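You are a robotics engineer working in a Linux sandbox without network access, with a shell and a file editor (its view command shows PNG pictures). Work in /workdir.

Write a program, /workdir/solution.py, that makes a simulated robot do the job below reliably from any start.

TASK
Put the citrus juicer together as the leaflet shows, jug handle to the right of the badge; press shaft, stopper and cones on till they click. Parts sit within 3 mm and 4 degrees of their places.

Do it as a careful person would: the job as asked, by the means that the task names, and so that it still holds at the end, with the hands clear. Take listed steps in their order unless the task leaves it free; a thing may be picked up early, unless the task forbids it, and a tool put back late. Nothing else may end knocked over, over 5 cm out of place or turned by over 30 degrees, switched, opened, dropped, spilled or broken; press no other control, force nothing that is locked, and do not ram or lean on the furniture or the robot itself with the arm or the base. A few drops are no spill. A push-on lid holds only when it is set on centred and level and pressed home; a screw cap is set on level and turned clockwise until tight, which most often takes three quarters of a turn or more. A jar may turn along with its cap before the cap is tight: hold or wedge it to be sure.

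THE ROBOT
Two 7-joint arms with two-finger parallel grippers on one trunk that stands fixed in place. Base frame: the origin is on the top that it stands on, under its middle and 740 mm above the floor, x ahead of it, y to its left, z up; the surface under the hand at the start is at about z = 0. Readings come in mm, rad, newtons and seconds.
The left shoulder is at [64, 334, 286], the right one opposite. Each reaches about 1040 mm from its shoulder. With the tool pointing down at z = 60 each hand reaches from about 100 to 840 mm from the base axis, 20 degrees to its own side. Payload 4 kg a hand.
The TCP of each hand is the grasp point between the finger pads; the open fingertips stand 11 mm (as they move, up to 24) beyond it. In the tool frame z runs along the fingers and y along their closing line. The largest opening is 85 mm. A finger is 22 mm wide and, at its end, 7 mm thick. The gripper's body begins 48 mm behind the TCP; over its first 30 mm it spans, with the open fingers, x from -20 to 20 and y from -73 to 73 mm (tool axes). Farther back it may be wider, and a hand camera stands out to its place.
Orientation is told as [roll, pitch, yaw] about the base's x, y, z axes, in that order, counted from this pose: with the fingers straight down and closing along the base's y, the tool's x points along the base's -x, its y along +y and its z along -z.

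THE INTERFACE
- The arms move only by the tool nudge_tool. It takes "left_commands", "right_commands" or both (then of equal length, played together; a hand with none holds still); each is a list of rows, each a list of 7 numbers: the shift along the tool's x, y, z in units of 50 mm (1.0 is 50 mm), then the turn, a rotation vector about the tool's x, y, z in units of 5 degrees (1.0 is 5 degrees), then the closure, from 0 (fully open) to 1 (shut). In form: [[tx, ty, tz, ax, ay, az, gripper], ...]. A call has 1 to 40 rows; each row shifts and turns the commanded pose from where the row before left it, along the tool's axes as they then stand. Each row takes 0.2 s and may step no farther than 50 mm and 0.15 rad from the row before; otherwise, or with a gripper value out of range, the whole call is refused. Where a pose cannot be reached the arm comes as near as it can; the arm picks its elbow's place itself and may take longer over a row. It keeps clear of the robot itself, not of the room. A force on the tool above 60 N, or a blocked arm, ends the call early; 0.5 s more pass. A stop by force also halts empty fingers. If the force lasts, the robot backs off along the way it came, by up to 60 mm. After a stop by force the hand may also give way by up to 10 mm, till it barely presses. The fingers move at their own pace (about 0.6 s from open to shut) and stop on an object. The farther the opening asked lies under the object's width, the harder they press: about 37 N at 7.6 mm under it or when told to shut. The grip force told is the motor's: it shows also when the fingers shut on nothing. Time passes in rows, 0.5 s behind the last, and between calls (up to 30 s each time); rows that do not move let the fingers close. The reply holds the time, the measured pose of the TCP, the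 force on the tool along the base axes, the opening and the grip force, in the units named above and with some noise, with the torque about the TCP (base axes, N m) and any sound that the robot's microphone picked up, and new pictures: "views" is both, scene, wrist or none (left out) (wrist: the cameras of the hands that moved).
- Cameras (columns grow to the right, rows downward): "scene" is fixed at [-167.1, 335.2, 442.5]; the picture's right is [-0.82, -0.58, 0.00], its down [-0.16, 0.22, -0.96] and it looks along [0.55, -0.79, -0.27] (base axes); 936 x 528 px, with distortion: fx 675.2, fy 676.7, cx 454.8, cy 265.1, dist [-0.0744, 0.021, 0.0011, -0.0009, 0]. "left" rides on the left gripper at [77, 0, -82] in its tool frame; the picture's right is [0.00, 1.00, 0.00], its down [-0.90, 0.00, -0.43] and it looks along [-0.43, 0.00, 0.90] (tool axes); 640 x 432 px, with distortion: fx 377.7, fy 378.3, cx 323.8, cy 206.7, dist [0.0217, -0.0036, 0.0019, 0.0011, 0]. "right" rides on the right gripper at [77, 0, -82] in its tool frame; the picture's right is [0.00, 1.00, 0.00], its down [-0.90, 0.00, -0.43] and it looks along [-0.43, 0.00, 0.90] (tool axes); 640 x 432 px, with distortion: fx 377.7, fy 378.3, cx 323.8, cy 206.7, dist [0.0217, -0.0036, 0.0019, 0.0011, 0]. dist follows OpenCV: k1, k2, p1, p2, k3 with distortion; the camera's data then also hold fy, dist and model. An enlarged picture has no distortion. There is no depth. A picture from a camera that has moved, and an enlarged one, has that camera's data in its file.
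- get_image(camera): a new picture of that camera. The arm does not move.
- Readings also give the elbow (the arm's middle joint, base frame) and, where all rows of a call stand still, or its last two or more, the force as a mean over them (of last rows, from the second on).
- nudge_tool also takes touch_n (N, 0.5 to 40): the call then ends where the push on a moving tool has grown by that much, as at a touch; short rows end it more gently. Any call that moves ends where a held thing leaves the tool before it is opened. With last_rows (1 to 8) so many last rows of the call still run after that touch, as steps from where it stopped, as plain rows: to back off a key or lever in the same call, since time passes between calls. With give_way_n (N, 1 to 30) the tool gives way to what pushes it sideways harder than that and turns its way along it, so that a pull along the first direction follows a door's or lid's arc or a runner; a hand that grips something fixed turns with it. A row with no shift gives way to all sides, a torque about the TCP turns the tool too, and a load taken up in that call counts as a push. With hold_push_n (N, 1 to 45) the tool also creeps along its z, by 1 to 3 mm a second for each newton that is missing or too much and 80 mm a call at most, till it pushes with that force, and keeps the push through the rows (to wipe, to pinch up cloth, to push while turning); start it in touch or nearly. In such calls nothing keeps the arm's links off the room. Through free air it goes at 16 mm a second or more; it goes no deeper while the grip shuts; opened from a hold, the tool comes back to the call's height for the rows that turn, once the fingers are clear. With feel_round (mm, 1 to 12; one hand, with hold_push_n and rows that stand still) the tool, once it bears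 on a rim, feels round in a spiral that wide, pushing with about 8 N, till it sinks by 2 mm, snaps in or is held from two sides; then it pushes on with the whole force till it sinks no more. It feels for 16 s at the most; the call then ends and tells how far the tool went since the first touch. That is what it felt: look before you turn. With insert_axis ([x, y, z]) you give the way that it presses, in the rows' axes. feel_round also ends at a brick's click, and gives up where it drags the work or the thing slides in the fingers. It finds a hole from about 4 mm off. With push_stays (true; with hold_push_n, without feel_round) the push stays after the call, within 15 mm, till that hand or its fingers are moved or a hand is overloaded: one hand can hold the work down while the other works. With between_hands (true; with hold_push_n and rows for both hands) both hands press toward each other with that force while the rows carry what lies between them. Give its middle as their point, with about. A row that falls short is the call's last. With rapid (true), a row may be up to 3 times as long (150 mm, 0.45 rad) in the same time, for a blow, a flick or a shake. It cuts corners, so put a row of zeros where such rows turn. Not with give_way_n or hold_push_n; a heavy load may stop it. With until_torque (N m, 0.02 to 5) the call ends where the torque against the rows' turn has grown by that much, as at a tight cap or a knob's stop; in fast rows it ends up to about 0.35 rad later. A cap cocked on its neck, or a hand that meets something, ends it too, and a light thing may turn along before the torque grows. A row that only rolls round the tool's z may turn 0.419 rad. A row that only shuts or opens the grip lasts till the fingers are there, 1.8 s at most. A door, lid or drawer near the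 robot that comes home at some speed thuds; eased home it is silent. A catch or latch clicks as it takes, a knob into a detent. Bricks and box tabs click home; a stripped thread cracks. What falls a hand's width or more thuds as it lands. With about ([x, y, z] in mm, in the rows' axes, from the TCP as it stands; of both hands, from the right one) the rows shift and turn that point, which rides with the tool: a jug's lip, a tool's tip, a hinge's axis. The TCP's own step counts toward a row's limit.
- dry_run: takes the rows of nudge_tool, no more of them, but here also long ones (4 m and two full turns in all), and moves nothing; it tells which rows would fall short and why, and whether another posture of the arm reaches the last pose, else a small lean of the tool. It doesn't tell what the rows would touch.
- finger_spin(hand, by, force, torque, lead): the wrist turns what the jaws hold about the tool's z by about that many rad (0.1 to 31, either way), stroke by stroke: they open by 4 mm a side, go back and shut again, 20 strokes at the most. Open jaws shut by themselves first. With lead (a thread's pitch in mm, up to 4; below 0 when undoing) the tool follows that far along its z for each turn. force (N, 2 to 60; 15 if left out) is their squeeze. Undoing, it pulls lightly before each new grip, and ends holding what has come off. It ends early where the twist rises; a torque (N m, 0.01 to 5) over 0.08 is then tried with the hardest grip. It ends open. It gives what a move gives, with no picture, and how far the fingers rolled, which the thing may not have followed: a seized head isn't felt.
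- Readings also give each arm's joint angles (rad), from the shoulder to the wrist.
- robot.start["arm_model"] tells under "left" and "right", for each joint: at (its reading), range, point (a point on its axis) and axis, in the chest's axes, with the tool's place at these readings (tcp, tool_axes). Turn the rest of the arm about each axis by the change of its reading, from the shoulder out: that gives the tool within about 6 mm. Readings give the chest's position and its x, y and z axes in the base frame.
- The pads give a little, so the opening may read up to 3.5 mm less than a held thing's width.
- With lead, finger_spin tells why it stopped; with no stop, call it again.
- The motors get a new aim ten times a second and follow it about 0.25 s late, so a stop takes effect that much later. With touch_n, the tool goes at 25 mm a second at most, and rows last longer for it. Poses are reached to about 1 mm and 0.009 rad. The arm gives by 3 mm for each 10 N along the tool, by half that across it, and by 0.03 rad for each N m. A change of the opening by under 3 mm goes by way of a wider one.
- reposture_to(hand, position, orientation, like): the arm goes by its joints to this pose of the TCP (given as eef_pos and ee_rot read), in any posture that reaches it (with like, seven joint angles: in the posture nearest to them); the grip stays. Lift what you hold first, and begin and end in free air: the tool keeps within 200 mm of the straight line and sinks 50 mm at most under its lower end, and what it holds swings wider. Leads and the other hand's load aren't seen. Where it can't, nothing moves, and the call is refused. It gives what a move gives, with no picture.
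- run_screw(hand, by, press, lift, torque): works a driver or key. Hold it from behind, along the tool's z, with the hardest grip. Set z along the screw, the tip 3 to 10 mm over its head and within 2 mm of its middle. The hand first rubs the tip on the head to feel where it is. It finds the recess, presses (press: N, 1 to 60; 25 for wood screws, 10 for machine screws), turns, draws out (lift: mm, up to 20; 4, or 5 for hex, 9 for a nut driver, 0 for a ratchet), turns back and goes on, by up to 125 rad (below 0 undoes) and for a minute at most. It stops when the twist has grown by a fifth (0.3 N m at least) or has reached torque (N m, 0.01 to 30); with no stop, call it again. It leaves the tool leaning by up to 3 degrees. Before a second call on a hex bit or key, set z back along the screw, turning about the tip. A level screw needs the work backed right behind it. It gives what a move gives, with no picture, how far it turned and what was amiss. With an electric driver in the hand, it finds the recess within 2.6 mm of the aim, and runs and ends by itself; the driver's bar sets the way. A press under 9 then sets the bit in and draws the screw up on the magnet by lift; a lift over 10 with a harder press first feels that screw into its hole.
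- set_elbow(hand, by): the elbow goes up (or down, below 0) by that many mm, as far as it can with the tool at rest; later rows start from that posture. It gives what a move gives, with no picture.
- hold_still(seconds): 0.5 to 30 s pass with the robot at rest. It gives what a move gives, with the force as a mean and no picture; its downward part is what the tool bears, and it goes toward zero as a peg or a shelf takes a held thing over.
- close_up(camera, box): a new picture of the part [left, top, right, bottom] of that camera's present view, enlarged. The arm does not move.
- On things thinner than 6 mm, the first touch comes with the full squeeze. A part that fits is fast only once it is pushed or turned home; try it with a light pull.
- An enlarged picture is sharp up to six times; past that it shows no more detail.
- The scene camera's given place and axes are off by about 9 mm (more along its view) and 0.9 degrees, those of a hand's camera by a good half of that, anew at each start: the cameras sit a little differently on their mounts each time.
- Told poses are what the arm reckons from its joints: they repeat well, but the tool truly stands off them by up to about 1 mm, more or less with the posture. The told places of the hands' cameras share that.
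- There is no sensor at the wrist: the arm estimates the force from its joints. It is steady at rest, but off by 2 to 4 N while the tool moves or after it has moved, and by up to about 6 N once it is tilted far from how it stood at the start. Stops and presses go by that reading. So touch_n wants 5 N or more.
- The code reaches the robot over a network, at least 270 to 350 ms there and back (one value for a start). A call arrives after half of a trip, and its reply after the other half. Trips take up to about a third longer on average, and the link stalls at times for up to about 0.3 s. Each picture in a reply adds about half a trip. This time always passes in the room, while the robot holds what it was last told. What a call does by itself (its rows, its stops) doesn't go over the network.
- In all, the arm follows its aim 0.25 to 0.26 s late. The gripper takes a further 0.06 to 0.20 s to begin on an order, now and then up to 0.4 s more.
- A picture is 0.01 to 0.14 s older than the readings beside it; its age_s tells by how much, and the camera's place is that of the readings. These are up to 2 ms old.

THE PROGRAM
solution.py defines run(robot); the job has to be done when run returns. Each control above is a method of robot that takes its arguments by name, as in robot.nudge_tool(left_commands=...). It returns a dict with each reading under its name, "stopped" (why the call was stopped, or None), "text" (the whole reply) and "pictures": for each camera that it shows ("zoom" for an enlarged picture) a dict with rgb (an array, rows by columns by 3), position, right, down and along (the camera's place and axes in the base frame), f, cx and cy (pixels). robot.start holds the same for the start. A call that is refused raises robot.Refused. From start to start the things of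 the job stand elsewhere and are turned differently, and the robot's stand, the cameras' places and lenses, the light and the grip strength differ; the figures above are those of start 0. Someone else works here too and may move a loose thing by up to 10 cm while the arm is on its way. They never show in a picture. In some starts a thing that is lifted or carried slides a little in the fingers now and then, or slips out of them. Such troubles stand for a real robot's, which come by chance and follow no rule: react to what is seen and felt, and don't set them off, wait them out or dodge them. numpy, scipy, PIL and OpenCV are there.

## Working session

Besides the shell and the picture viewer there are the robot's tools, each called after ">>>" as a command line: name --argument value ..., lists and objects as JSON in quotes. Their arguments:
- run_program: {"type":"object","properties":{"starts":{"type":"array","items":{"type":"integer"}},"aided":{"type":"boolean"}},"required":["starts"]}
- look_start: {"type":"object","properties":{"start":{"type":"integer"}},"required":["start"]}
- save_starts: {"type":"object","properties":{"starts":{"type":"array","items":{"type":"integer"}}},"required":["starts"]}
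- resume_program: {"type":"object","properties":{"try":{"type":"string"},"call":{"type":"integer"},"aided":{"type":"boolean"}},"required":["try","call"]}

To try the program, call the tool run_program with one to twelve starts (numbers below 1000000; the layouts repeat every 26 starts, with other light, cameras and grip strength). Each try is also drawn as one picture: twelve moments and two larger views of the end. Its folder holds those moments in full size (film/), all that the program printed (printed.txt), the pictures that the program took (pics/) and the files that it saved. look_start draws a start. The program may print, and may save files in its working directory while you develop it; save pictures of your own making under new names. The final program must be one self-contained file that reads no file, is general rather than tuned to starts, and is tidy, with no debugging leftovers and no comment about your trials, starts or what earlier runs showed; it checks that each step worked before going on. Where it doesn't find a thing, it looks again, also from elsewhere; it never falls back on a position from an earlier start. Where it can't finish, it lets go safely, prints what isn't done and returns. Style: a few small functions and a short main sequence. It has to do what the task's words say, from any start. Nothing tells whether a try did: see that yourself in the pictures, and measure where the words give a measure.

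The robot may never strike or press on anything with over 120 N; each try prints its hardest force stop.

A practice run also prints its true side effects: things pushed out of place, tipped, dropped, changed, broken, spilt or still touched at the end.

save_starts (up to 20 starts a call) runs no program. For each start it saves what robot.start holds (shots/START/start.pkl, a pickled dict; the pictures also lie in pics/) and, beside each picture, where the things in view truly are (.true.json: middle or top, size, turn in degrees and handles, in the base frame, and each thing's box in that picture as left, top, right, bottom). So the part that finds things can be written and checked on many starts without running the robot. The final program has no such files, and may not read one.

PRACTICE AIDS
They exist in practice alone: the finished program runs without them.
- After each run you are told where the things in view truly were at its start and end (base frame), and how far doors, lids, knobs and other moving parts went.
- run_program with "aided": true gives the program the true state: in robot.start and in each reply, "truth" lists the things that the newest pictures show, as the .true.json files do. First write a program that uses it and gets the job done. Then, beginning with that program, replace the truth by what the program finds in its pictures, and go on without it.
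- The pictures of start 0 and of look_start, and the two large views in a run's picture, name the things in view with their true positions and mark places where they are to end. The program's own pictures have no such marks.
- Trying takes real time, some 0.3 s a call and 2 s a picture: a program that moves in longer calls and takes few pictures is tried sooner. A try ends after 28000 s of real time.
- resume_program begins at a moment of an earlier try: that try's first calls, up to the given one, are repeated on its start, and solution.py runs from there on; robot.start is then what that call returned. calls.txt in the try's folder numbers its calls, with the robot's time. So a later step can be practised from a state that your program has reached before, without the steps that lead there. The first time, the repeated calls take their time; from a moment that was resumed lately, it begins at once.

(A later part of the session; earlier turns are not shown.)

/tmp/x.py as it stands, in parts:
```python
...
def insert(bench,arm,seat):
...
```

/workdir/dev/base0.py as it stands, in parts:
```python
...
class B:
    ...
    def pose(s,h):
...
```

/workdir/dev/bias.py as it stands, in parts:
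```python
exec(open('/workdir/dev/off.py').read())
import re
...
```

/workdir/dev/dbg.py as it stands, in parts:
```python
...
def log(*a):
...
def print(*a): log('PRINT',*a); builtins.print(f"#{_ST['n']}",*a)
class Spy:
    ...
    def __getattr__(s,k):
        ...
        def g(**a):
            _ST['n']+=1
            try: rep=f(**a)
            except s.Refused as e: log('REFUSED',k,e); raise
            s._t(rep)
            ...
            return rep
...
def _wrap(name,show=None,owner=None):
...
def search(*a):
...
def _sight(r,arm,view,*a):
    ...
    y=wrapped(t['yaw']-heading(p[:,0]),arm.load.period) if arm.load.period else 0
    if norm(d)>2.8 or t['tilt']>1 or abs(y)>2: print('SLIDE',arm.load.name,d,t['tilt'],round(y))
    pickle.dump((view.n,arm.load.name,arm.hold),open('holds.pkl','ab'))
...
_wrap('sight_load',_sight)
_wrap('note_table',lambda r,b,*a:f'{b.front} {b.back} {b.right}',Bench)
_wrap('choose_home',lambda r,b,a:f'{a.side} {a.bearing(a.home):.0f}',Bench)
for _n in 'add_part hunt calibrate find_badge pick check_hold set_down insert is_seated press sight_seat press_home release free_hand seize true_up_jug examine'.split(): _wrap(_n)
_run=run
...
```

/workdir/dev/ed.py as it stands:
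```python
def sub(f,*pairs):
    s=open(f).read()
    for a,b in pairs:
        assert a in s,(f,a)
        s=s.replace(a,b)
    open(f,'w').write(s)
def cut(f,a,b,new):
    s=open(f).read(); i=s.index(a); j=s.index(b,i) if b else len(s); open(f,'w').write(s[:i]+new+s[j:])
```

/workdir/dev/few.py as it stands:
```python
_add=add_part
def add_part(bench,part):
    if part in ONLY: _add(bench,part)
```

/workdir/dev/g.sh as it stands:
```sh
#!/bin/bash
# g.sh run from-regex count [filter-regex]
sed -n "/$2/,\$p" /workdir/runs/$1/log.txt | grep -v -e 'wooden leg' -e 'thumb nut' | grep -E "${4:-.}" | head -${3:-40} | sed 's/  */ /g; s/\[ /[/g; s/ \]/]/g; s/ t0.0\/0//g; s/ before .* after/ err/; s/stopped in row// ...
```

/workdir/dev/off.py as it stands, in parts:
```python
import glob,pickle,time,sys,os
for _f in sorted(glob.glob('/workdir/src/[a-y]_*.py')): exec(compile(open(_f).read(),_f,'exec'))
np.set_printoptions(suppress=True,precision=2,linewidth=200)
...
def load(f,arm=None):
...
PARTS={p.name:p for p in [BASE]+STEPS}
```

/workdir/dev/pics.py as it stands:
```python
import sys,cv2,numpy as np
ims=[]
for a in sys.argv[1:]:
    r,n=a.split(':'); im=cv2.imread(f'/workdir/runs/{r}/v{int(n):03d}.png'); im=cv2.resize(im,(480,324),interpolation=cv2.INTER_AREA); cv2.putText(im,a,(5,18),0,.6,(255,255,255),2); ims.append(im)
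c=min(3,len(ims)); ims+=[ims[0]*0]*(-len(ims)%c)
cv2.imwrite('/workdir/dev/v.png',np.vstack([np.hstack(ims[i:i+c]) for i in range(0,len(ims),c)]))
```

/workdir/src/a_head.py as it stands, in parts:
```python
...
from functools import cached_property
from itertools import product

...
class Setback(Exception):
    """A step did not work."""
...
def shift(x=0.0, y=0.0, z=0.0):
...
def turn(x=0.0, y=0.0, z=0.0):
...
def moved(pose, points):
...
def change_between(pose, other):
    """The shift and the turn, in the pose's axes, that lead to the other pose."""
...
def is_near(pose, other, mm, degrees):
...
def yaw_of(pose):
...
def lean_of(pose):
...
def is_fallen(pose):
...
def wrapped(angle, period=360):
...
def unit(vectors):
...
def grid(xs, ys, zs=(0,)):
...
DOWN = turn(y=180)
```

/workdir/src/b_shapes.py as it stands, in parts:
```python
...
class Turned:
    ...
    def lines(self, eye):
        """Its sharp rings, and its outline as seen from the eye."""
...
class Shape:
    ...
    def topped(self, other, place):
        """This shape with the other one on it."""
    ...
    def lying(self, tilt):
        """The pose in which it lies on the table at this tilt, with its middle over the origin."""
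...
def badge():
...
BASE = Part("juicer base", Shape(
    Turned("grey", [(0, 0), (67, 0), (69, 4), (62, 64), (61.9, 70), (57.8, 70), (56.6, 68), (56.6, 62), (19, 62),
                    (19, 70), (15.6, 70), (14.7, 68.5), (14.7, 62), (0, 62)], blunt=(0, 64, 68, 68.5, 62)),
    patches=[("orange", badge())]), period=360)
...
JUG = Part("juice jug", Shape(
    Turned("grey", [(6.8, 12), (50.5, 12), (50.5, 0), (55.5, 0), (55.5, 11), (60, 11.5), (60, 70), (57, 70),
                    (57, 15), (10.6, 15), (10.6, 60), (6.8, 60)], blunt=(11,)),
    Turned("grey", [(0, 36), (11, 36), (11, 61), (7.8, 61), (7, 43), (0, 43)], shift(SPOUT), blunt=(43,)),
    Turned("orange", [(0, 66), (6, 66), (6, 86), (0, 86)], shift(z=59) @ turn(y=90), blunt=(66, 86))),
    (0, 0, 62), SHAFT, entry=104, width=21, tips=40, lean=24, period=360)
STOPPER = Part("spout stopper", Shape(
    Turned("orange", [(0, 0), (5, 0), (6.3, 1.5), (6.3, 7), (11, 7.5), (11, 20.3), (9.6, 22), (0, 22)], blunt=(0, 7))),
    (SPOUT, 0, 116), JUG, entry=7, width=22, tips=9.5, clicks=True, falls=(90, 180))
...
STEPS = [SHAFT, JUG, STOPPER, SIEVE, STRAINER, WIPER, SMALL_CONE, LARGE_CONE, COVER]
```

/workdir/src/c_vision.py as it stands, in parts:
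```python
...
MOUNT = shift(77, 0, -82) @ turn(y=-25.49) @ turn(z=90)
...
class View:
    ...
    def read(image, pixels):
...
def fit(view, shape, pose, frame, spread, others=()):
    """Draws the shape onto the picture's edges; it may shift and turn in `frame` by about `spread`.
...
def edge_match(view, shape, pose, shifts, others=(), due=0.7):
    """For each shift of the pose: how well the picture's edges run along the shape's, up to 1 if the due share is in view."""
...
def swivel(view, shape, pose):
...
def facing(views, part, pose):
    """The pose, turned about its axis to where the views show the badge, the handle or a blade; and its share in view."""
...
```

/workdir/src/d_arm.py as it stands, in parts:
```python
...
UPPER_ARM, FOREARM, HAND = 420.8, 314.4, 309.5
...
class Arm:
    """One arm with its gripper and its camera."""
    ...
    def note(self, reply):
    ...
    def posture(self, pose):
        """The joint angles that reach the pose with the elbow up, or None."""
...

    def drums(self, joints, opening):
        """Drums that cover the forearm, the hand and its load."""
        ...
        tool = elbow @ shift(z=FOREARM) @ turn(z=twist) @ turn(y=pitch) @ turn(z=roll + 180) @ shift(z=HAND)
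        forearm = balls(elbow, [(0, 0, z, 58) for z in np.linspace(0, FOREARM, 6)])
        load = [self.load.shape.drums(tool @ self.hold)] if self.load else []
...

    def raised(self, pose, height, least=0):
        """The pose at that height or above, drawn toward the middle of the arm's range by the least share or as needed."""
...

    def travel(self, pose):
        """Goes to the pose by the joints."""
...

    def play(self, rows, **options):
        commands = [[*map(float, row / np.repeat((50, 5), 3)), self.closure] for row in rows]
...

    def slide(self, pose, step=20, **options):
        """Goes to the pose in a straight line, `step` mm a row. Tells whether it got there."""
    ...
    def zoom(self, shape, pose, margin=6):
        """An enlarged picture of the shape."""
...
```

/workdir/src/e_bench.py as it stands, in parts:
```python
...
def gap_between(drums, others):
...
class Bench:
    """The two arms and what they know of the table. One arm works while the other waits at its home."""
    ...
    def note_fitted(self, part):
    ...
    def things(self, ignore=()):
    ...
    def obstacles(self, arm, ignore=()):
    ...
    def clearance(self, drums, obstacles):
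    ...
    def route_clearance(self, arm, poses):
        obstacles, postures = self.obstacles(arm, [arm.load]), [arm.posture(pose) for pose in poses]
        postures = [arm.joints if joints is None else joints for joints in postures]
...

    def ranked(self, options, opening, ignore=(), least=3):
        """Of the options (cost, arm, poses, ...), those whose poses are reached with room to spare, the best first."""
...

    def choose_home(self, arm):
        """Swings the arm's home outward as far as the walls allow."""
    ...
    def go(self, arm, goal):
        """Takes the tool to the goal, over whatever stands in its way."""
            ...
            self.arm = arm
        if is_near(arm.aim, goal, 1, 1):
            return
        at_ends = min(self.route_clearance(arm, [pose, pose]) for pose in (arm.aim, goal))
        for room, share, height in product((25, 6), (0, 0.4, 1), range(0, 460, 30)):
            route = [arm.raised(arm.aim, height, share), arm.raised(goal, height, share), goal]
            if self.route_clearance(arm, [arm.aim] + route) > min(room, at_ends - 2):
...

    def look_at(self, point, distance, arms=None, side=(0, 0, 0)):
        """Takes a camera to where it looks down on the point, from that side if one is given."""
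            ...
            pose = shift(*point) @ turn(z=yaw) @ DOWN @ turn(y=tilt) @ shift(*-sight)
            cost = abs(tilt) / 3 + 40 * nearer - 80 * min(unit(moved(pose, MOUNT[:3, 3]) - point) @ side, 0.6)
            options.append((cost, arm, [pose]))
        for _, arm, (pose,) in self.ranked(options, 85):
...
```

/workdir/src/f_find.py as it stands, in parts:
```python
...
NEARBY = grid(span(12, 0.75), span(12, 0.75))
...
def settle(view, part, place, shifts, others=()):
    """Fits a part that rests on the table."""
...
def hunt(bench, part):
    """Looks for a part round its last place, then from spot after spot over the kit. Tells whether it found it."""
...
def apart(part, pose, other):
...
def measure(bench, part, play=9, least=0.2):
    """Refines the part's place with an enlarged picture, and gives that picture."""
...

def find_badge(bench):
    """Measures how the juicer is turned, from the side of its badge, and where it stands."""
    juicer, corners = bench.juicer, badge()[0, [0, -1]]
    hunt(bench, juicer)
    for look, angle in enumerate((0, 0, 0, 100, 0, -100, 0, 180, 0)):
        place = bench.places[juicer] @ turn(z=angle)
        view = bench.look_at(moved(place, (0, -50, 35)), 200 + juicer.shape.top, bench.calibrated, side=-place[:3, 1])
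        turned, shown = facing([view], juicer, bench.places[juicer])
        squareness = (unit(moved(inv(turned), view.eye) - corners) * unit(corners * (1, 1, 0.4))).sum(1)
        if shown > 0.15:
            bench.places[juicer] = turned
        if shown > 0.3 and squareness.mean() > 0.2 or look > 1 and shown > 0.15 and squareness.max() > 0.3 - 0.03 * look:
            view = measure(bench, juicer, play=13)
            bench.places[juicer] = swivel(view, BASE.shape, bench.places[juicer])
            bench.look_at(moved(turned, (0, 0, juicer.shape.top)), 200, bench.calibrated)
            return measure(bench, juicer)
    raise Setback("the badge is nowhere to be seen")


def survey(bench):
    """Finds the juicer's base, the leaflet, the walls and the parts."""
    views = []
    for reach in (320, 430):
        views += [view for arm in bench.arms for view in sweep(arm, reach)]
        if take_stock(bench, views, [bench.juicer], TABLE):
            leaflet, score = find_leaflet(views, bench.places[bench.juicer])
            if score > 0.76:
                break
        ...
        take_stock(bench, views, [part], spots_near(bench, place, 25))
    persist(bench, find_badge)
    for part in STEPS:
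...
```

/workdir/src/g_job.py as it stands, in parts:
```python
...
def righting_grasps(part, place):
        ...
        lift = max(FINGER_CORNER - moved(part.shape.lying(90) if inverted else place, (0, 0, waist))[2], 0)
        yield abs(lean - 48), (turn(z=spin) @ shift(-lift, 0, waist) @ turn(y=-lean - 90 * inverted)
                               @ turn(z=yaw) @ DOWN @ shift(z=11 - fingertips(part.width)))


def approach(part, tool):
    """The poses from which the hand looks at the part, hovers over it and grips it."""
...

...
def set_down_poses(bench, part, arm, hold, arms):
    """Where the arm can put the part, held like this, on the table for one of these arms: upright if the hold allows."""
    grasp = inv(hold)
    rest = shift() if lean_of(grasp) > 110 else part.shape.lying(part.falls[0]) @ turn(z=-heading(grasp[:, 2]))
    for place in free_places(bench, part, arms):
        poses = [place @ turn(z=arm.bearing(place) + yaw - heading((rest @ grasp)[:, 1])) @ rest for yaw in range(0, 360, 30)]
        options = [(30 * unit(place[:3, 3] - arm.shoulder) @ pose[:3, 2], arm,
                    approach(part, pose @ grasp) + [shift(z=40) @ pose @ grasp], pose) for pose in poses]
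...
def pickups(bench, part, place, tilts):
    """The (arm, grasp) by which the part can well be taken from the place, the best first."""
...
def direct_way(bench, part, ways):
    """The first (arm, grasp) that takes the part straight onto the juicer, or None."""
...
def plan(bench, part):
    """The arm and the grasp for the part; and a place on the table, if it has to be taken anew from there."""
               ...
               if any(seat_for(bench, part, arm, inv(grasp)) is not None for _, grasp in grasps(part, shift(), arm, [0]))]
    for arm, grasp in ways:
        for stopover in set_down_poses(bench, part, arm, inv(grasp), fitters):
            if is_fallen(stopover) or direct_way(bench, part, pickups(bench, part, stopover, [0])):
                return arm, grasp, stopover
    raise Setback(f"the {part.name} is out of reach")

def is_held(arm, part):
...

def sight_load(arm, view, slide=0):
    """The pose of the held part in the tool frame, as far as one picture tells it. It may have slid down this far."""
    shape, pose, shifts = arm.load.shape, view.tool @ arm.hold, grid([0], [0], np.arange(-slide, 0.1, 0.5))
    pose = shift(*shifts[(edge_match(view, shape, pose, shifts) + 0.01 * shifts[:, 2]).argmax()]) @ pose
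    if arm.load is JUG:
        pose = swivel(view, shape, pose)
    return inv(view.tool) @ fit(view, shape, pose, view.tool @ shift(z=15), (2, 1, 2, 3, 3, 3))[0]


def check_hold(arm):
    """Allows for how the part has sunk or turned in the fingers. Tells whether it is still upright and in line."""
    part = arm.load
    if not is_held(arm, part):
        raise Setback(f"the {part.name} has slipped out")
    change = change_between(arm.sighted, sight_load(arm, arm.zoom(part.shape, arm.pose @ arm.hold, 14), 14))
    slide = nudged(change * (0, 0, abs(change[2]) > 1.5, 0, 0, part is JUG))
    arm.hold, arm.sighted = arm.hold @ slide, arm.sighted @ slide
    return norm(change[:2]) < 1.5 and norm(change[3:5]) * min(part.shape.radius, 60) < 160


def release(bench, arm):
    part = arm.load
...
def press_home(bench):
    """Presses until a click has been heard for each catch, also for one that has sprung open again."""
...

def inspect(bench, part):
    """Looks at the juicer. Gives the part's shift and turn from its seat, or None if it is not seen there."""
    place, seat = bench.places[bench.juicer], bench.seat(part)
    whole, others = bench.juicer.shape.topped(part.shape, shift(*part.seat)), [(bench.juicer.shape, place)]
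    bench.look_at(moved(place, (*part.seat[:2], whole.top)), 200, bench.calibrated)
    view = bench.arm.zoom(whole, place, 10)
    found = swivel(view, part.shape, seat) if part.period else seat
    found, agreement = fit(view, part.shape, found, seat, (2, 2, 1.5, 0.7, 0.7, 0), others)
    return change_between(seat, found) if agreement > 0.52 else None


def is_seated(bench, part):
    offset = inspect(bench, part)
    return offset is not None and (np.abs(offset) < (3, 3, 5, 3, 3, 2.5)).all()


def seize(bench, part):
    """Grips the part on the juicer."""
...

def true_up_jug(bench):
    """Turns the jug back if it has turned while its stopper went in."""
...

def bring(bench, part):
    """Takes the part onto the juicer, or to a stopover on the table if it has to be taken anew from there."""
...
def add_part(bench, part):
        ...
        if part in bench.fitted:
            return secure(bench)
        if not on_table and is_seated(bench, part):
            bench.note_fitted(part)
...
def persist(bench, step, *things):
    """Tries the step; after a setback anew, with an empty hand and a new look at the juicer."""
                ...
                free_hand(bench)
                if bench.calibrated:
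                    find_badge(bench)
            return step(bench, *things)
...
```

```bash
cd /workdir && python - <<'E'
import sys; sys.path.insert(0,'/workdir/dev')
from ed import *
S='/workdir/src/'; G=S+'g_job.py'; D=S+'d_arm.py'
sub(S+'a_head.py',("import product","import islice, product"))
cut(D,"    def drums(self, joints","        forearm = balls",'''    def links(self, joints):
        """The poses of the forearm and the tool."""
        swing, lean, _, bend, twist, pitch, roll = np.degrees(joints)
        elbow = shift(*self.shoulder) @ turn(z=swing) @ turn(y=lean) @ shift(z=UPPER_ARM) @ turn(y=bend)
        return elbow, elbow @ shift(z=FOREARM) @ turn(z=twist) @ turn(y=pitch) @ turn(z=roll + 180) @ shift(z=HAND)

    def drums(self, joints, opening):
        """Drums that cover the forearm, the hand and its load."""
        elbow, tool = self.links(joints)
''')
cut(D,"    def travel(self","    def play(",'''    def route(self, poses, step):
        """The postures that the arm passes as it goes by its joints from pose to pose, about `step` apart."""
        postures = [self.joints if joints is None else joints for joints in map(self.posture, poses)]
        return [joints for start, end in zip(postures, postures[1:])
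                for joints in np.linspace(start, end, 2 + int(np.abs(end - start).max() / step))]

    def travel(self, pose):
        """Goes to the pose by the joints; if the robot refuses that, along the same route in short straight lines."""
        angles = Rotation.from_matrix((pose @ DOWN)[:3, :3]).as_euler("xyz")
        try:
            reply = self.robot.reposture_to(hand=self.side, position=pose[:3, 3].tolist(), orientation=angles.tolist(),
                                            like=(self.posture(pose) * self.signs).tolist())
            arrived = not self.note(reply)["stopped"]
            self.aim = pose if is_near(self.pose, pose, 3, 2) else self.pose
        except self.robot.Refused:
            stages = [self.links(joints)[1] for joints in self.route([self.aim, pose], 0.25)[1:-1]]
            arrived = all(self.slide(stage, step=12) for stage in stages + [pose])
        if not arrived:
            raise Setback("the hand has met something or lost its load")

''')
cut(S+'e_bench.py',"        obstacles, postures = self.obstacles(arm, [arm.load])","    def ranked",'''        obstacles = self.obstacles(arm, [arm.load])
        return min(self.clearance(arm.drums(joints, arm.opening), obstacles) for joints in arm.route(poses, 0.04))

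''')
sub(G,("        yield abs(lean - 48), (turn","        yield abs(lean - 48) if lean < 70 else 45, (turn"),
 ("                               @ turn(z=yaw) @ DOWN @ shift(z=11","                                                   @ turn(z=yaw) @ DOWN @ shift(z=11"),
 ("    rest = shift() if lean_of(grasp) > 110 else","    rest = shift() if is_from_above(grasp) else"),
 ("def approach(part","def is_from_above(grasp):\n    return lean_of(grasp) > 110\n\n\ndef approach(part"),
 ("(30 * unit(place[:3, 3] - arm.shoulder) @ pose[:3, 2], arm,","(60 * unit(place[:3, 3] - arm.shoulder) @ pose[:3, 2], arm,"),
 ('''    for arm, grasp in ways:
        for stopover in set_down_poses(bench, part, arm, inv(grasp), fitters):
            if is_fallen(stopover) or direct_way(bench, part, pickups(bench, part, stopover, [0])):
''','''    for arm, grasp in ways:
        for stopover in islice(set_down_poses(bench, part, arm, inv(grasp), fitters), 0, 60, 4):
            onward = pickups(bench, part, stopover, [0])
            if any(is_from_above(way[1]) for way in onward) if is_fallen(stopover) else direct_way(bench, part, onward):
'''))
sub('/workdir/dev/dbg.py',("log('REFUSED',k,e)","log('REFUSED',k,e,np.array(a.get('position',0)),np.degrees(a.get('orientation',0)))"))
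E
(cat dev/dbg.py dev/drop.py dev/few.py; echo "ONLY=(SHAFT,JUG,STOPPER,SMALL_CONE,LARGE_CONE); DROPS={SHAFT:1,STOPPER:1,SMALL_CONE:1,LARGE_CONE:1}") | sed "s/if norm(d)>2.8 or t\['tilt'\]>1 or abs(y)>2: print('SLIDE'/if norm(d)>4 or abs(t['tilt']-lean_of(p))>6 or abs(y)>5: print('SLIDE'/" > /tmp/x.py; sed -i "s/if norm(d)>2.8 or t\['tilt'\]>1 or abs(y)>2: print('SLIDE'/if norm(d)>4 or abs(t['tilt']-lean_of(p))>6 or abs(y)>5: print('SLIDE'/" dev/dbg.py; dev/mk.sh /tmp/x.py
```

```text
(no output)
```

>>> run_program --starts '[28,6,9]' --aided true

```text
start 28: the program ran to its end; ended at 681 s after 204 calls; force stops 0; side effects: none; picture: runs/052_start28/film.png
truly, at the start (base frame, mm): juicer base middle [214.0, -204.0, 35.0], turned -50.0 degrees; juice jug middle [325.0, -415.0, 35.0], turned 178.0 degrees; fine juice sieve middle [131.0, -60.0, 14.0], turned -45.0 degrees; pulp strainer middle [204.0, 211.0, 17.0], turned -142.0 degrees; pulp wiper middle [372.0, -70.0, 8.0], turned 25.0 degrees; dust cover middle [492.0, -241.0, 37.0], turned 72.0 degrees; drive shaft middle [331.0, -161.0, 52.0], turned -154.0 degrees; spout stopper middle [513.0, -389.0, 11.0], turned 175.0 degrees; small reamer cone middle [120.0, 89.0, 20.0], turned -135.0 degrees; large reamer cone middle [633.0, -334.0, 27.0], turned -46.0 degrees; juicer leaflet middle [487.0, 49.0, 133.0], turned -45.0 degrees
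truly, at the end (base frame, mm): juicer base middle [190.0, -302.0, 35.0], turned -54.0 degrees; juice jug middle [325.0, -415.0, 35.0], turned 178.0 degrees; fine juice sieve middle [131.0, -60.0, 14.0], turned -45.0 degrees; pulp strainer middle [204.0, 211.0, 17.0], turned -142.0 degrees; pulp wiper middle [372.0, -70.0, 8.0], turned 25.0 degrees; dust cover middle [492.0, -241.0, 37.0], turned 72.0 degrees; drive shaft middle [331.0, -161.0, 52.0], turned -154.0 degrees; spout stopper middle [513.0, -389.0, 11.0], turned 175.0 degrees; small reamer cone middle [120.0, 89.0, 20.0], turned -135.0 degrees; large reamer cone middle [633.0, -334.0, 27.0], turned -46.0 degrees; juicer leaflet middle [487.0, 49.0, 133.0], turned -45.0 degrees
#37 Setback: the camera's pictures do not agree
#75 Setback: the badge is nowhere to be seen
#100 Setback: the badge is nowhere to be seen
#125 Setback: the badge is nowhere to be seen
#150 Setback: the badge is nowhere to be seen
#175 Setback: the badge is nowhere to be seen
#200 Setback: the badge is nowhere to be seen
#200 Giving up: too many setbacks. Not done: drive shaft, juice jug, spout stopper, fine juice sieve, pulp strainer, pulp wiper, small reamer cone, large reamer cone, dust cover
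#204 BAD ['shaft 208.8 0 0', 'jug 181.4 -128 0']

start 6: the program ran to its end; ended at 541 s after 232 calls; force stops 0; side effects: cj bung is still touched; picture: runs/052_start6/film.png
truly, at the start (base frame, mm): juicer base middle [316.0, -367.0, 35.0], turned -87.0 degrees; juice jug middle [262.0, -554.0, 35.0], turned 12.0 degrees; fine juice sieve middle [181.0, -137.0, 14.0], turned 94.0 degrees; pulp strainer middle [397.0, -146.0, 17.0], turned -53.0 degrees; pulp wiper middle [448.0, -371.0, 8.0], turned -103.0 degrees; dust cover middle [452.0, -570.0, 37.0], turned -83.0 degrees; drive shaft middle [436.0, -456.0, 52.0], turned -78.0 degrees; spout stopper middle [525.0, -740.0, 11.0], turned 143.0 degrees; small reamer cone middle [313.0, 6.0, 20.0], turned 170.0 degrees; juicer leaflet middle [634.0, -356.0, 133.0], turned -89.0 degrees; spindle holder middle [325.0, 135.0, 15.0], turned -90.0 degrees
truly, at the end (base frame, mm): juicer base middle [316.0, -367.0, 35.0], turned -87.0 degrees; juice jug middle [317.0, -372.0, 97.0], turned -87.0 degrees; fine juice sieve middle [181.0, -137.0, 14.0], turned 94.0 degrees; pulp strainer middle [397.0, -146.0, 17.0], turned -53.0 degrees; pulp wiper middle [448.0, -371.0, 8.0], turned -103.0 degrees; dust cover middle [452.0, -570.0, 37.0], turned -83.0 degrees; drive shaft middle [316.0, -367.0, 114.0], turned -80.0 degrees; spout stopper middle [429.0, -686.0, 51.0], turned 144.0 degrees; small reamer cone middle [313.0, 6.0, 20.0], turned 170.0 degrees; large reamer cone middle [232.0, -754.0, 27.0], turned -55.0 degrees; juicer leaflet middle [634.0, -356.0, 133.0], turned -89.0 degrees
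#58 ['heard: thud'] drive shaft
#59 Setback: let go on purpose
#78 hunt drive shaft True [-0.1  0.1  0. ] t0.0/0
#136 Setback: the juice jug is not where it was
#149 hunt juice jug True [-0.6  1.2  0. ] y5.2 t0.0/0
#195 Setback: let go on purpose
#223 hunt spout stopper True [-0.1 -0.3  0. ] t90.0/90
#232 Setback: there is no free way for the hand
#232 Setback: there is no free way for the hand
#232 Setback: there is no free way for the hand
#232 Setback: there is no free way for the hand
#232 Setback: there is no free way for the hand
#232 Giving up: too many setbacks. Not done: spout stopper, fine juice sieve, pulp strainer, pulp wiper, small reamer cone, large reamer cone, dust cover
#232 The hand could not be taken clear: there is no free way for the hand
#232 BAD ['stopper 419.8 0 90', 'cone 400.8 0 0']

start 9: the program ran to its end; ended at 1069 s after 427 calls; force stops 0; side effects: cj bung is still touched; picture: runs/052_start9/film.png
truly, at the start (base frame, mm): juicer base middle [279.0, -189.0, 35.0], turned -46.0 degrees; juice jug middle [317.0, -447.0, 35.0], turned -126.0 degrees; fine juice sieve middle [126.0, -92.0, 14.0], turned -71.0 degrees; pulp strainer middle [214.0, 60.0, 17.0], turned -37.0 degrees; pulp wiper middle [342.0, -40.0, 8.0], turned 70.0 degrees; dust cover middle [463.0, -251.0, 37.0], turned -63.0 degrees; drive shaft middle [227.0, 223.0, 52.0], turned 140.0 degrees; spout stopper middle [424.0, -89.0, 11.0], turned -130.0 degrees; small reamer cone middle [98.0, 173.0, 20.0], turned 0.0 degrees; large reamer cone middle [580.0, -478.0, 27.0], turned -30.0 degrees; juicer leaflet middle [452.0, 85.0, 133.0], turned -45.0 degrees
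truly, at the end (base frame, mm): juicer base middle [279.0, -189.0, 35.0], turned -46.0 degrees; juice jug middle [282.0, -193.0, 97.0], turned -46.0 degrees; fine juice sieve middle [66.0, -131.0, 14.0], turned -69.0 degrees; pulp strainer middle [214.0, 60.0, 17.0], turned -37.0 degrees; pulp wiper middle [343.0, -40.0, 8.0], turned 72.0 degrees; dust cover middle [463.0, -251.0, 37.0], turned -63.0 degrees; drive shaft middle [279.0, -189.0, 114.0], turned -54.0 degrees; spout stopper middle [372.0, -86.0, 51.0], turned -77.0 degrees; small reamer cone middle [98.0, 173.0, 20.0], turned 0.0 degrees; large reamer cone middle [580.0, -478.0, 27.0], turned -30.0 degrees; juicer leaflet middle [452.0, 85.0, 133.0], turned -45.0 degrees
#62 Setback: let go on purpose
#82 hunt drive shaft True [0.2 0.9 0.4] t92.6/95
#106 hunt drive shaft True [0.2 0.2 0.4] t94.0/95
#146 hunt drive shaft True [-0.5 -1.6  0. ] t0.0/0
#205 SLIDE juice jug [-1.6  0.4 -0. ] 0 -12
#209 SLIDE juice jug [-1.7  0.8  0.2] 0 -12
#220 SLIDE juice jug [1.7 0.6 0.3] 0 21
#224 SLIDE juice jug [ 4.6  0.9 -0.2] 0 53
#228 SLIDE juice jug [7.2 4.6 0.3] 0 95
#232 SLIDE juice jug [7.4 7.2 0.8] 0 117
#236 SLIDE juice jug [ 6.9  7.5 -0.5] 0 122
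#240 SLIDE juice jug [7.  8.2 0.1] 0 129
#242 ['heard: pop'] juice jug
#244 SLIDE juice jug [6.1 9.6 0.3] 0 146
#248 SLIDE juice jug [ 4.9  9.7 -0.1] 0 151
#252 SLIDE juice jug [ 5.9 10.1  0.3] 1 150
#256 SLIDE juice jug [ 5.9 10.3  0.2] 1 149
#289 hunt juice jug False [ 5.  -9.6  0. ] y-148.8 t0.1/0
#301 SLIDE juice jug [-4.1 10.6  0.2] 0 149
#307 hunt juice jug True [ 0.2 -1.7 -0. ] y0.6 t0.0/0
#380 Setback: let go on purpose
#402 hunt spout stopper True [-0.2  0.6  0. ] t180.0/180
#402 Setback: the spout stopper is out of reach
#418 hunt spout stopper True [-0.5  0.4  0. ] t180.0/180
#427 CRASH TypeError("unsupported operand type(s) for *: 'NoneType' and 'int'")
#427 BAD ['stopper 171.3 0 180', 'cone 430.5 0 0']
```

```bash
cd /workdir && W=150 dev/g.sh 052_start9 '#202 ' 30 '#|sight_load|fit' | sed -E 's/ d \[.*agr/ agr/' | cut -c1-140; grep -A12 Traceback runs/052_start9/log.txt | tail -1;  grep -B1 -A60 Traceback runs/052_start9/log.txt | grep -E "line .* in [a-z_]{2,}" | tail -4; W=150 dev/g.sh 052_start6 '#223 ' 12 '#23[0-2]|plan'; W=130 dev/g.sh 052_start28 'hunt juicer' 22 '#|facing' | cut -c1-70
```

```text
  File "solution.py", line 1434, in g
  File "solution.py", line 1299, in bring
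  File "solution.py", line 1150, in set_down
  File "solution.py", line 797, in go
  File "solution.py", line 634, in travel
 #54 t160 rep l [197.3, -236.0, 355.4] [0.1 0.1 -98.4] F [-0.1, -0.4, 
 facing -60.0 0.00 T ([190.0, -302.0, 35.0], -54.0, 0, [0.0, 70.0]) (0
 #56 t175 rep l [200.2, -311.0, 201.9] [0.1 20. 17.7] F [-1.7, 1.4, 0.
 facing 12.0 0.00 T ([190.0, -302.0, 35.0], -54.0, 0, [0.0, 70.0]) (0.
 facing 12.0 0.00 T ([190.0, -302.0, 35.0], -54.0, 0, [0.0, 70.0]) (0.
 facing 12.0 0.00 T ([190.0, -302.0, 35.0], -54.0, 0, [0.0, 70.0]) (0.
 #60 t184 rep l [219.5, -330.3, 157.8] [0.2 -0.1 124.] F [-0.9, -1.5, 
 facing 144.0 0.00 T ([190.0, -302.0, 35.0], -54.0, 0, [0.0, 70.0]) (0
 #62 t192 rep l [200.3, -311.0, 201.5] [0.1 19.7 17.8] F [0.2, 1.7, -1
 facing 12.0 0.00 T ([190.0, -302.0, 35.0], -54.0, 0, [0.0, 70.0]) (0.
 #64 t195 rep l [182.7, -231.2, 419.9] [-0.1 20.1 17.9] F [-0.7, 0.2, 
 #65 t199 rep l [139.1, -197.9, 419.9] [-0.1 -19.9 -58.9] F [-0.3, -0.
 #66 t202 rep l [139.8, -197.9, 196.8] [-0.1 -20.1 -59.2] F [-0.2, -0.
 facing -36.0 0.00 T ([190.0, -302.0, 35.0], -54.0, 0, [0.0, 70.0]) (0
 #68 t206 rep l [139.8, -197.6, 420.4] [-0.1 -20.1 -58.8] F [-0.8, -1.
 #69 t210 rep l [183.1, -231.3, 420.2] [0. 19.8 17.5] F [-1.6, 0.9, -1
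 #70 t212 rep l [200.5, -311.0, 201.0] [0.1 20.1 17.8] F [-2.4, -0.5, 
 facing 12.0 0.00 T ([190.0, -302.0, 35.0], -54.0, 0, [0.0, 70.0]) (0.
 #72 t223 rep l [293.5, -246.2, 196.5] [0.1 -20.2 -153.9] F [-1.0, -1.
 facing -60.0 0.00 T ([190.0, -302.0, 35.0], -54.0, 0, [0.0, 70.0]) (0
 #74 t234 rep l [200.2, -310.8, 201.5] [0.2 20.1 17.9] F [-0.4, 1.7, -
 facing 12.0 0.00 T ([190.0, -302.0, 35.0], -54.0, 0, [0.0, 70.0]) (0.
```

```bash
cd /workdir && sed -n '/add_part juice jug/,/v224/p' runs/052_start9/log.txt | sed -n '/> insert/,$p' | grep -E '#|sight_load|fit' | sed -E 's/  */ /g; s/\[ /[/g; s/ d \[.*agr/ agr/; s/before.*after//; s/stopped in row//; s/.right hand.//' | cut -c1-140 | awk '!/fit/ || ++n%2==0' | head -28; sed -n '/hunt spout stopper True/,$p' runs/052_start6/log.txt | grep -E '#23[0-2]|plan' | sed 's/  */ /g' | cut -c1-100; python dev/pics.py 052_start28:57 052_start28:61 052_start28:67 052_start9:205 052_start9:209 052_start9:220
```

```text
 #207 t491 rep r [320.5, -442.8, 240.5] [-0.3 0. 127.7] F [1.1, -0.5, -1.9] w 20.8 30.8 
 #208 t494 rep r [278.8, -188.7, 247.8] [-0.3 -0.1 -164.2] F [-0.3, -0.1, -0.5] w 20.8 31.0 
 fit v209 juice jug [278.4 -188.7 185.6] agr 0.63  [2.3 2.3 1.5] y25.3 t0.2/0 (0.1s)
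 sight_load v209 true slide [-1.7 0.8 0.2] tilt 0 yaw -11.6 (0.7s)
 #210 t499 nud r [279.4, -188.5, 234.3] [-0.3 -0.1 -157.1] F [0.8, 1.0, 1.6] w 20.8 30.9 {'touch_n': 7} 
 #211 t500 nud r [279.5, -188.5, 234.4] [-0.4 -0.1 -157.1] F [0.5, 0.8, 1.9] w 20.8 30.1 
 #212 t503 nud r [279.1, -189.1, 224.2] [-0.3 -0.1 -157.1] F [-0.5, 0.0, 1.0] w 20.8 31.1 {'touch_n': 7} 
 #213 t511 nud r [278.6, -189.0, 192.0] [-0.3 -0.1 -157.1] F [1.1, 0.8, 0.2] w 20.8 30.4 {'touch_n': 7} 
 #214 t519 nud r [279.1, -188.9, 160.5] [-0.3 -0.1 -157.1] F [0.7, 0.1, 1.0] w 20.8 30.4 {'touch_n': 7} 
 #215 t527 nud r [279.2, -188.7, 128.4] [-0.4 0. -157.1] F [1.3, 1.8, 0.6] w 20.8 30.7 {'touch_n': 7} 
 fit v216 juice jug [278.8 -188.6 66.3] agr 0.57  [0.5 0.9 1.3] y-0.2 t0.3/0 (0.1s)
 sight_load v216 true slide [-1.2 0.8 -0.2] tilt 0 yaw -4.8 (0.7s)
 #217 t530 nud r [278.9, -189.0, 132.2] [-0.3 -0.1 -157.1] F [0.2, 1.1, -0.7] w 20.8 31.1 
 #218 t532 nud r [279.7, -188.8, 132.4] [-0.3 0. -131.6] F [0.2, 0.9, -0.2] w 20.8 31.3 
 #219 t534 nud r [279.8, -188.7, 127.9] [-0.3 0. -131.7] F [0.1, 1.1, 0.2] w 20.8 31.1 {'touch_n': 7} 
 fit v220 juice jug [279.4 -188.9 65.2] agr 0.45  [-2.5 -1.7 1.2] y-33.2 t0.2/0 (0.1s)
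 sight_load v220 true slide [1.7 0.6 0.3] tilt 0 yaw 21.3 (0.7s)
 #221 t536 nud r [279.9, -188.6, 132.0] [-0.3 0. -131.7] F [0.1, 1.0, -0.2] w 20.8 30.3 
 #222 t538 nud r [280.1, -187.9, 132.4] [-0.1 0. -99.1] F [0.4, 0.4, -0.4] w 20.8 30.5 
 #223 t540 nud r [279.6, -188.0, 128.4] [-0.2 -0.1 -99.2] F [0.1, -0.1, 0.2] w 20.8 31.1 {'touch_n': 7} 
 plan right tilt 66 r 512 stopover [ 425. -684.6] (0.2s)
 #230 t539 nud r [423.7, -694.8, 28.3] [ -0.1 -23.8 54.2] F [0.6, 1.0, 0.7] w 21.1 36.9 
 #232 t541 nud r [423.3, -695.0, 69.0] [ -0.1 -23.8 54.2] F [-0.5, -0.2, 0.0] w 21.1 36.9 
```

View /workdir/dev/v.png

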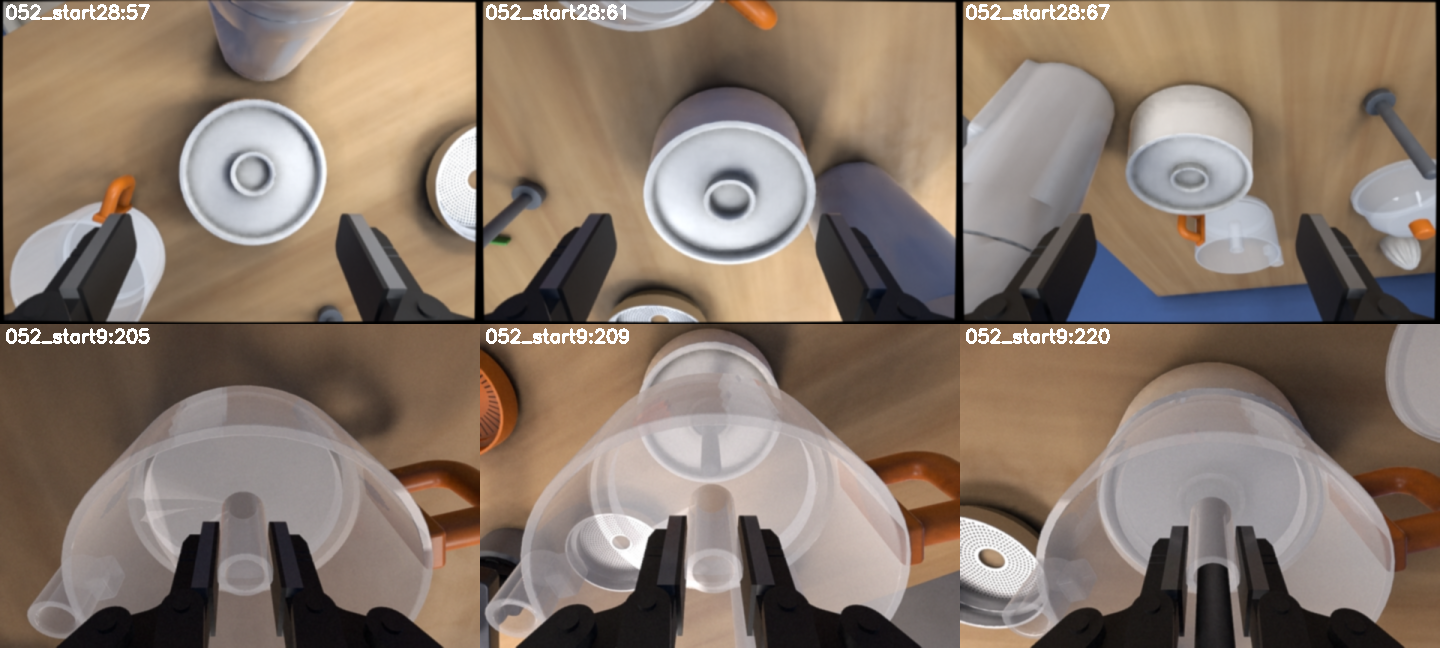

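```bash
cd /workdir && python - <<'E'
import sys; sys.path.insert(0,'/workdir/dev')
from ed import *
S='/workdir/src/'; G=S+'g_job.py'; F=S+'f_find.py'; B=S+'e_bench.py'
cut(F,"def find_badge","def survey",'''def find_badge(bench):
    """Measures how the juicer is turned, from the side of its badge; the more looks fail, the poorer a view will do."""
    juicer, corners = bench.juicer, badge()[0, [0, -1]]
    for look, angle in enumerate((0, 0, 0, 70, 0, -70, 0, 180, 0, 0)):
        place = bench.places[juicer] @ turn(z=angle)
        view = bench.look_at(moved(place, (0, -50, 35)), 200 + juicer.shape.top, side=-place[:3, 1])
        turned, shown = facing([view], juicer, bench.places[juicer])
        squareness = (unit(moved(inv(turned), view.eye) - corners) * unit(corners * (1, 1, 0.4))).sum(1)
        if shown > 0.15:
            bench.places[juicer] = turned
        if shown > 0.3 and squareness.mean() > 0.2 or look > 1 and shown > 0.15 and squareness.max() > 0.3 - 0.03 * look:
            view = bench.arm.zoom(juicer.shape, turned, 20)
            found, agreement = settle(view, juicer, turned, 2 * NEARBY)
            if agreement > 0.3:
                bench.places[juicer] = shift(*turned[:3, 3]) @ turn(z=yaw_of(swivel(view, BASE.shape, found)))
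                return
    raise Setback("the badge is nowhere to be seen")


def find_juicer(bench):
    hunt(bench, bench.juicer)
    find_badge(bench)
    bench.look_at(moved(bench.places[bench.juicer], (0, 0, bench.juicer.shape.top)), 200, bench.calibrated)
    measure(bench, bench.juicer, play=13)


''')
sub(F,("    persist(bench, find_badge)","    persist(bench, find_juicer)"))
sub(G,("                if bench.calibrated:\n                    find_badge(bench)","                if bench.calibrated and step is not find_juicer:\n                    find_juicer(bench)"))
sub(B,("            options.append((cost, arm, [pose]))","            options.append((cost + 25 * (arm not in self.calibrated), arm, [pose]))"),
 ("- 80 * min(unit(moved(pose, MOUNT[:3, 3]) - point) @ side, 0.6)","- 90 * np.tanh(3 * unit(moved(pose, MOUNT[:3, 3]) - point) @ side)"),
 ("        if is_near(arm.aim, goal, 1, 1):\n            return\n","        if is_near(arm.aim, goal, 1, 1):\n            return\n        if arm.posture(goal) is None:\n            raise Setback(\"the hand does not reach that far\")\n"))
cut(G,"def sight_load","def release",'''def sight_load(arm, view, slide=0):
    """The pose of the held part in the tool frame, as far as one picture tells it. It may have slid down this far."""
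    shape, pose, shifts = arm.load.shape.core, view.tool @ arm.hold, grid([0], [0], np.arange(-slide, 0.1, 0.5))
    pose = shift(*shifts[(edge_match(view, shape, pose, shifts) + 0.01 * shifts[:, 2]).argmax()]) @ pose
    return inv(view.tool) @ fit(view, shape, pose, view.tool @ shift(z=15), (2, 1, 2, 3, 3, 3))[0]


def check_hold(arm):
    """Allows for how the part has sunk in the fingers. Tells whether it is still upright and in line."""
    part = arm.load
    if not is_held(arm, part):
        raise Setback(f"the {part.name} has slipped out")
    change = change_between(arm.sighted, sight_load(arm, arm.zoom(part.shape, arm.pose @ arm.hold, 14), 14))
    slide = shift(z=change[2] * (abs(change[2]) > 1.5))
    arm.hold, arm.sighted = arm.hold @ slide, arm.sighted @ slide
    return norm(change[:2]) < 1.5 and norm(change[3:5]) * min(part.shape.core.radius, 60) < 160


''')
cut(G,"def inspect","def seize",'''def inspect(bench, part):
    """Looks at the juicer. Gives the angle by which the part is turned on its seat, or None if it does not sit there."""
    place, seat = bench.places[bench.juicer], bench.seat(part)
    whole, others = bench.juicer.shape.topped(part.shape, shift(*part.seat)), [(bench.juicer.shape.core, place)]
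    view = bench.look_at(moved(place, (*part.seat[:2], whole.top)), 200, bench.calibrated)
    found = facing([view], part, seat)[0] if part.period and part not in bench.fitted else seat
    view = bench.arm.zoom(whole, place, 10)
    found = swivel(view, part.shape, found) if part.period else seat
    found, agreement = fit(view, part.shape, found, seat, (2, 2, 1.5, 0.7, 0.7, 0), others)
    if agreement > 0.52 and (np.abs(found - seat)[:3, 3] < (3, 3, 5)).all() and lean_of(found) < 3.5:
        return wrapped(yaw_of(found) - yaw_of(seat), part.period or 360)


''')
cut(G,"def true_up_jug","def bring",'''def true_up(bench, part):
    """Turns the part on its seat until it points the right way."""
    for leeway in (1.3, 1.3, 2.5, 2.5) if part is JUG else (3, 3, 3):
        angle, seat = inspect(bench, part), bench.seat(part)
        if angle is None or abs(angle) < leeway:
            return
        arm = seize(bench, part)
        arm.slide(seat @ turn(z=-angle) @ inv(seat) @ arm.aim)
        release(bench, arm)
    raise Setback(f"the {part.name} does not turn to its place")


def secure(bench, part):
    """Makes sure that all catches are closed, and that the part is turned as it should be; so the jug after its stopper."""
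    press_home(bench)
    if part.period or part is STOPPER:
        true_up(bench, JUG if part is STOPPER else part)
        press_home(bench)


''')
sub(G,("return secure(bench)","return secure(bench, part)"),("if not on_table and is_seated(bench, part):","if not on_table and inspect(bench, part) is not None:"))
sub('/workdir/dev/dbg.py',("is_seated press","press"),("true_up_jug","true_up"),("_wrap('note_table'","_wrap('inspect',lambda r,b,p:f'{p.name} {r}')\n_wrap('note_table'"))
E
cat > dev/kin.py <<'E'
# kinematic trial of the righting plans: kin.py part tilt count
exec(open('/workdir/dev/off.py').read())
import re,collections
part=PARTS[sys.argv[1]]; tilt=float(sys.argv[2]); rng=np.random.default_rng(1); C=collections.Counter()
def put(self,pose,*a,**k):
    j=self.posture(pose); self.aim=self.pose=pose
    if j is not None: self.joints=j
    return True
Arm.travel=Arm.slide=put
for run in sorted(glob.glob('/workdir/runs/04[78]_*'))[::int(sys.argv[3])]:
    s=int(run.split('start')[1]); L=open(run+'/log.txt').read()
    if s==35: continue
    class R: start=pickle.load(open(f'/workdir/shots/{s%26}/start.pkl','rb'))
    b=Bench(R); T=pickle.load(open(run+'/v020.pkl','rb'))['T']; l=T['juicer leaflet']
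    b.leaflet=shift(*l['centre'][:2])@turn(z=l['yaw']+90)@shift(-96.5); b.front,b.back,b.right=map(int,re.search(r'note_table (\S+) (\S+) (\S+)',L).groups())
    for p in [b.juicer]+STEPS:
        if p.name in T: b.places[p]=shift(*T[p.name]['centre'][:2])@turn(z=T[p.name]['yaw'])
    for p in STEPS[:STEPS.index(part)]: b.note_fitted(p)
    for a in b.arms: b.choose_home(a); put(a,a.home)
    o=b.places[part][:2,3]
    while True:
        xy=o+rng.uniform(0,1)*(b.places[b.juicer][:2,3]-o)+rng.normal(0,40,2); P=shift(*xy)@turn(z=rng.uniform(0,360))@part.shape.lying(tilt)
        if gap_between(part.shape.drums(P),b.things([part]))>0: break
    b.places[part]=P; t=time.time(); steps=[]; gap=gap_between(part.shape.drums(P),b.things([part]))
    try:
        for k in range(6):
            arm,g,stop=plan(b,part); steps.append(round(180-lean_of(g)))
            if stop is None: break
            b.go(arm,approach(part,b.places[part]@g)[0]); put(arm,b.places[part]@g); arm.load,arm.hold,arm.opening=part,inv(g),part.width
            put(arm,arm.raised(arm.aim,arm.aim[2,3]+40)); goal=shift(z=25)@stop@g; b.go(arm,goal); put(arm,approach(part,stop@g)[1]); arm.load=None; arm.opening=85; b.places[part]=stop
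        res='ok'
    except Setback as e:
        res=str(e)[-14:]
        if 'hand' in res: res+=f' {arm.joints} {arm.posture(goal)} ends {[round(b.route_clearance(arm,[p,p])) for p in (arm.aim,goal)]} {[[round(b.route_clearance(arm,q)) for q in ([arm.aim,arm.raised(arm.aim,h)],[arm.raised(arm.aim,h),arm.raised(goal,h)],[arm.raised(goal,h),goal])] for h in (120,300)]}'
    C[res[:14]]+=1; print(s,steps,res,f'gap {gap:.0f} {time.time()-t:.0f}s',end=' | ')
print(C)
E
python dev/kin.py 'spout stopper' 90 1 > /tmp/k1.txt 2>&1 & python dev/kin.py 'drive shaft' 95 1; wait; cat /tmp/k1.txt
```

```text
Traceback (most recent call last):
  File "/workdir/dev/kin.py", line 14, in <module>
    b=Bench(R); T=pickle.load(open(run+'/v020.pkl','rb'))['T']; l=T['juicer leaflet']
                                                                  ~^^^^^^^^^^^^^^^^^^
KeyError: 'juicer leaflet'Traceback (most recent call last):
  File "/workdir/dev/kin.py", line 14, in <module>
    b=Bench(R); T=pickle.load(open(run+'/v020.pkl','rb'))['T']; l=T['juicer leaflet']
                                                                  ~^^^^^^^^^^^^^^^^^^
KeyError: 'juicer leaflet'
```

```bash
cd /workdir && python - <<'E'
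import sys; sys.path.insert(0,'/workdir/dev')
from ed import *
sub('/workdir/dev/kin.py',("l=T['juicer leaflet']","q=np.array(re.search(r'find_leaflet \\[(.*?)\\] \\[(.*?)\\]',L).expand(r'\\1 \\2').split(),float); l=dict(centre=q[:3],yaw=q[5]-90)"))
E
timeout 550 python dev/kin.py 'spout stopper' 90 1 > /tmp/k1.txt 2>&1 & timeout 550 python dev/kin.py 'drive shaft' 95 1; wait; cat /tmp/k1.txt
```

```text
26 [66, 0] ok gap 23 1s | 27 [96, 60, 0] ok gap 6 2s | 28 [48] y for the hand [-0.57  0.02  0.    1.45  0.    1.68  0.  ] None ends [45, 45] [[45, -9, -9], [45, 45, 45]] gap 13 3s | 29 [66, 0] ok gap 42 1s | 30 [48, 0] ok gap 36 1s | 31 [96, 60] y for the hand [-1.03  0.61  0.    2.37 -1.04 -0.51  0.25] [-0.17  0.95  0.    1.91 -1.33  1.09 -0.31] ends [27, 54] [[27, -17, 54], [-17, 90, 54]] gap 27 8s | 32 [66, 0] ok gap 1 1s | 33 [96, 66, 0] ok gap 0 2s | 34 [102, 96, 66, 0] ok gap 28 4s | 36 [90, 48, 0] ok gap 11 3s | 37 [66, 0] ok gap 42 1s | 38 [48, 0] ok gap 2 1s | 39 [126, 60, 0] ok gap 25 3s | 40 [48, 0] ok gap 29 1s | 41 [48, 0] ok gap 12 1s | 42 [60, 0] ok gap 9 1s | Counter({'ok': 14, 'y for the hand': 2})
26 [72, 48, 0] ok gap 63 5s | 27 [48, 0] ok gap 23 1s | 28 [66, 0] ok gap 51 2s | 29 [] s out of reach gap 8 0s | 30 [114, 108, 108, 108, 108, 108] ok gap 36 1s | 31 [66, 0] ok gap 7 1s | 32 [90, 90, 90, 90, 90, 90] ok gap 68 17s | 33 [42, 0] ok gap 163 2s | 34 [96, 84, 84, 84, 84, 84] ok gap 3 13s | 36 [60, 0] ok gap 57 4s | 37 [84, 78, 72, 72, 72, 72] ok gap 30 10s | 38 [66, 0] ok gap 70 3s | 39 [90, 66, 0] ok gap 43 10s | 40 [] s out of reach gap 18 0s | 41 [] s out of reach gap 1 0s | 42 [120, 120, 120, 120, 120, 120] ok gap 25 1s | Counter({'ok': 13, 's out of reach': 3})
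```

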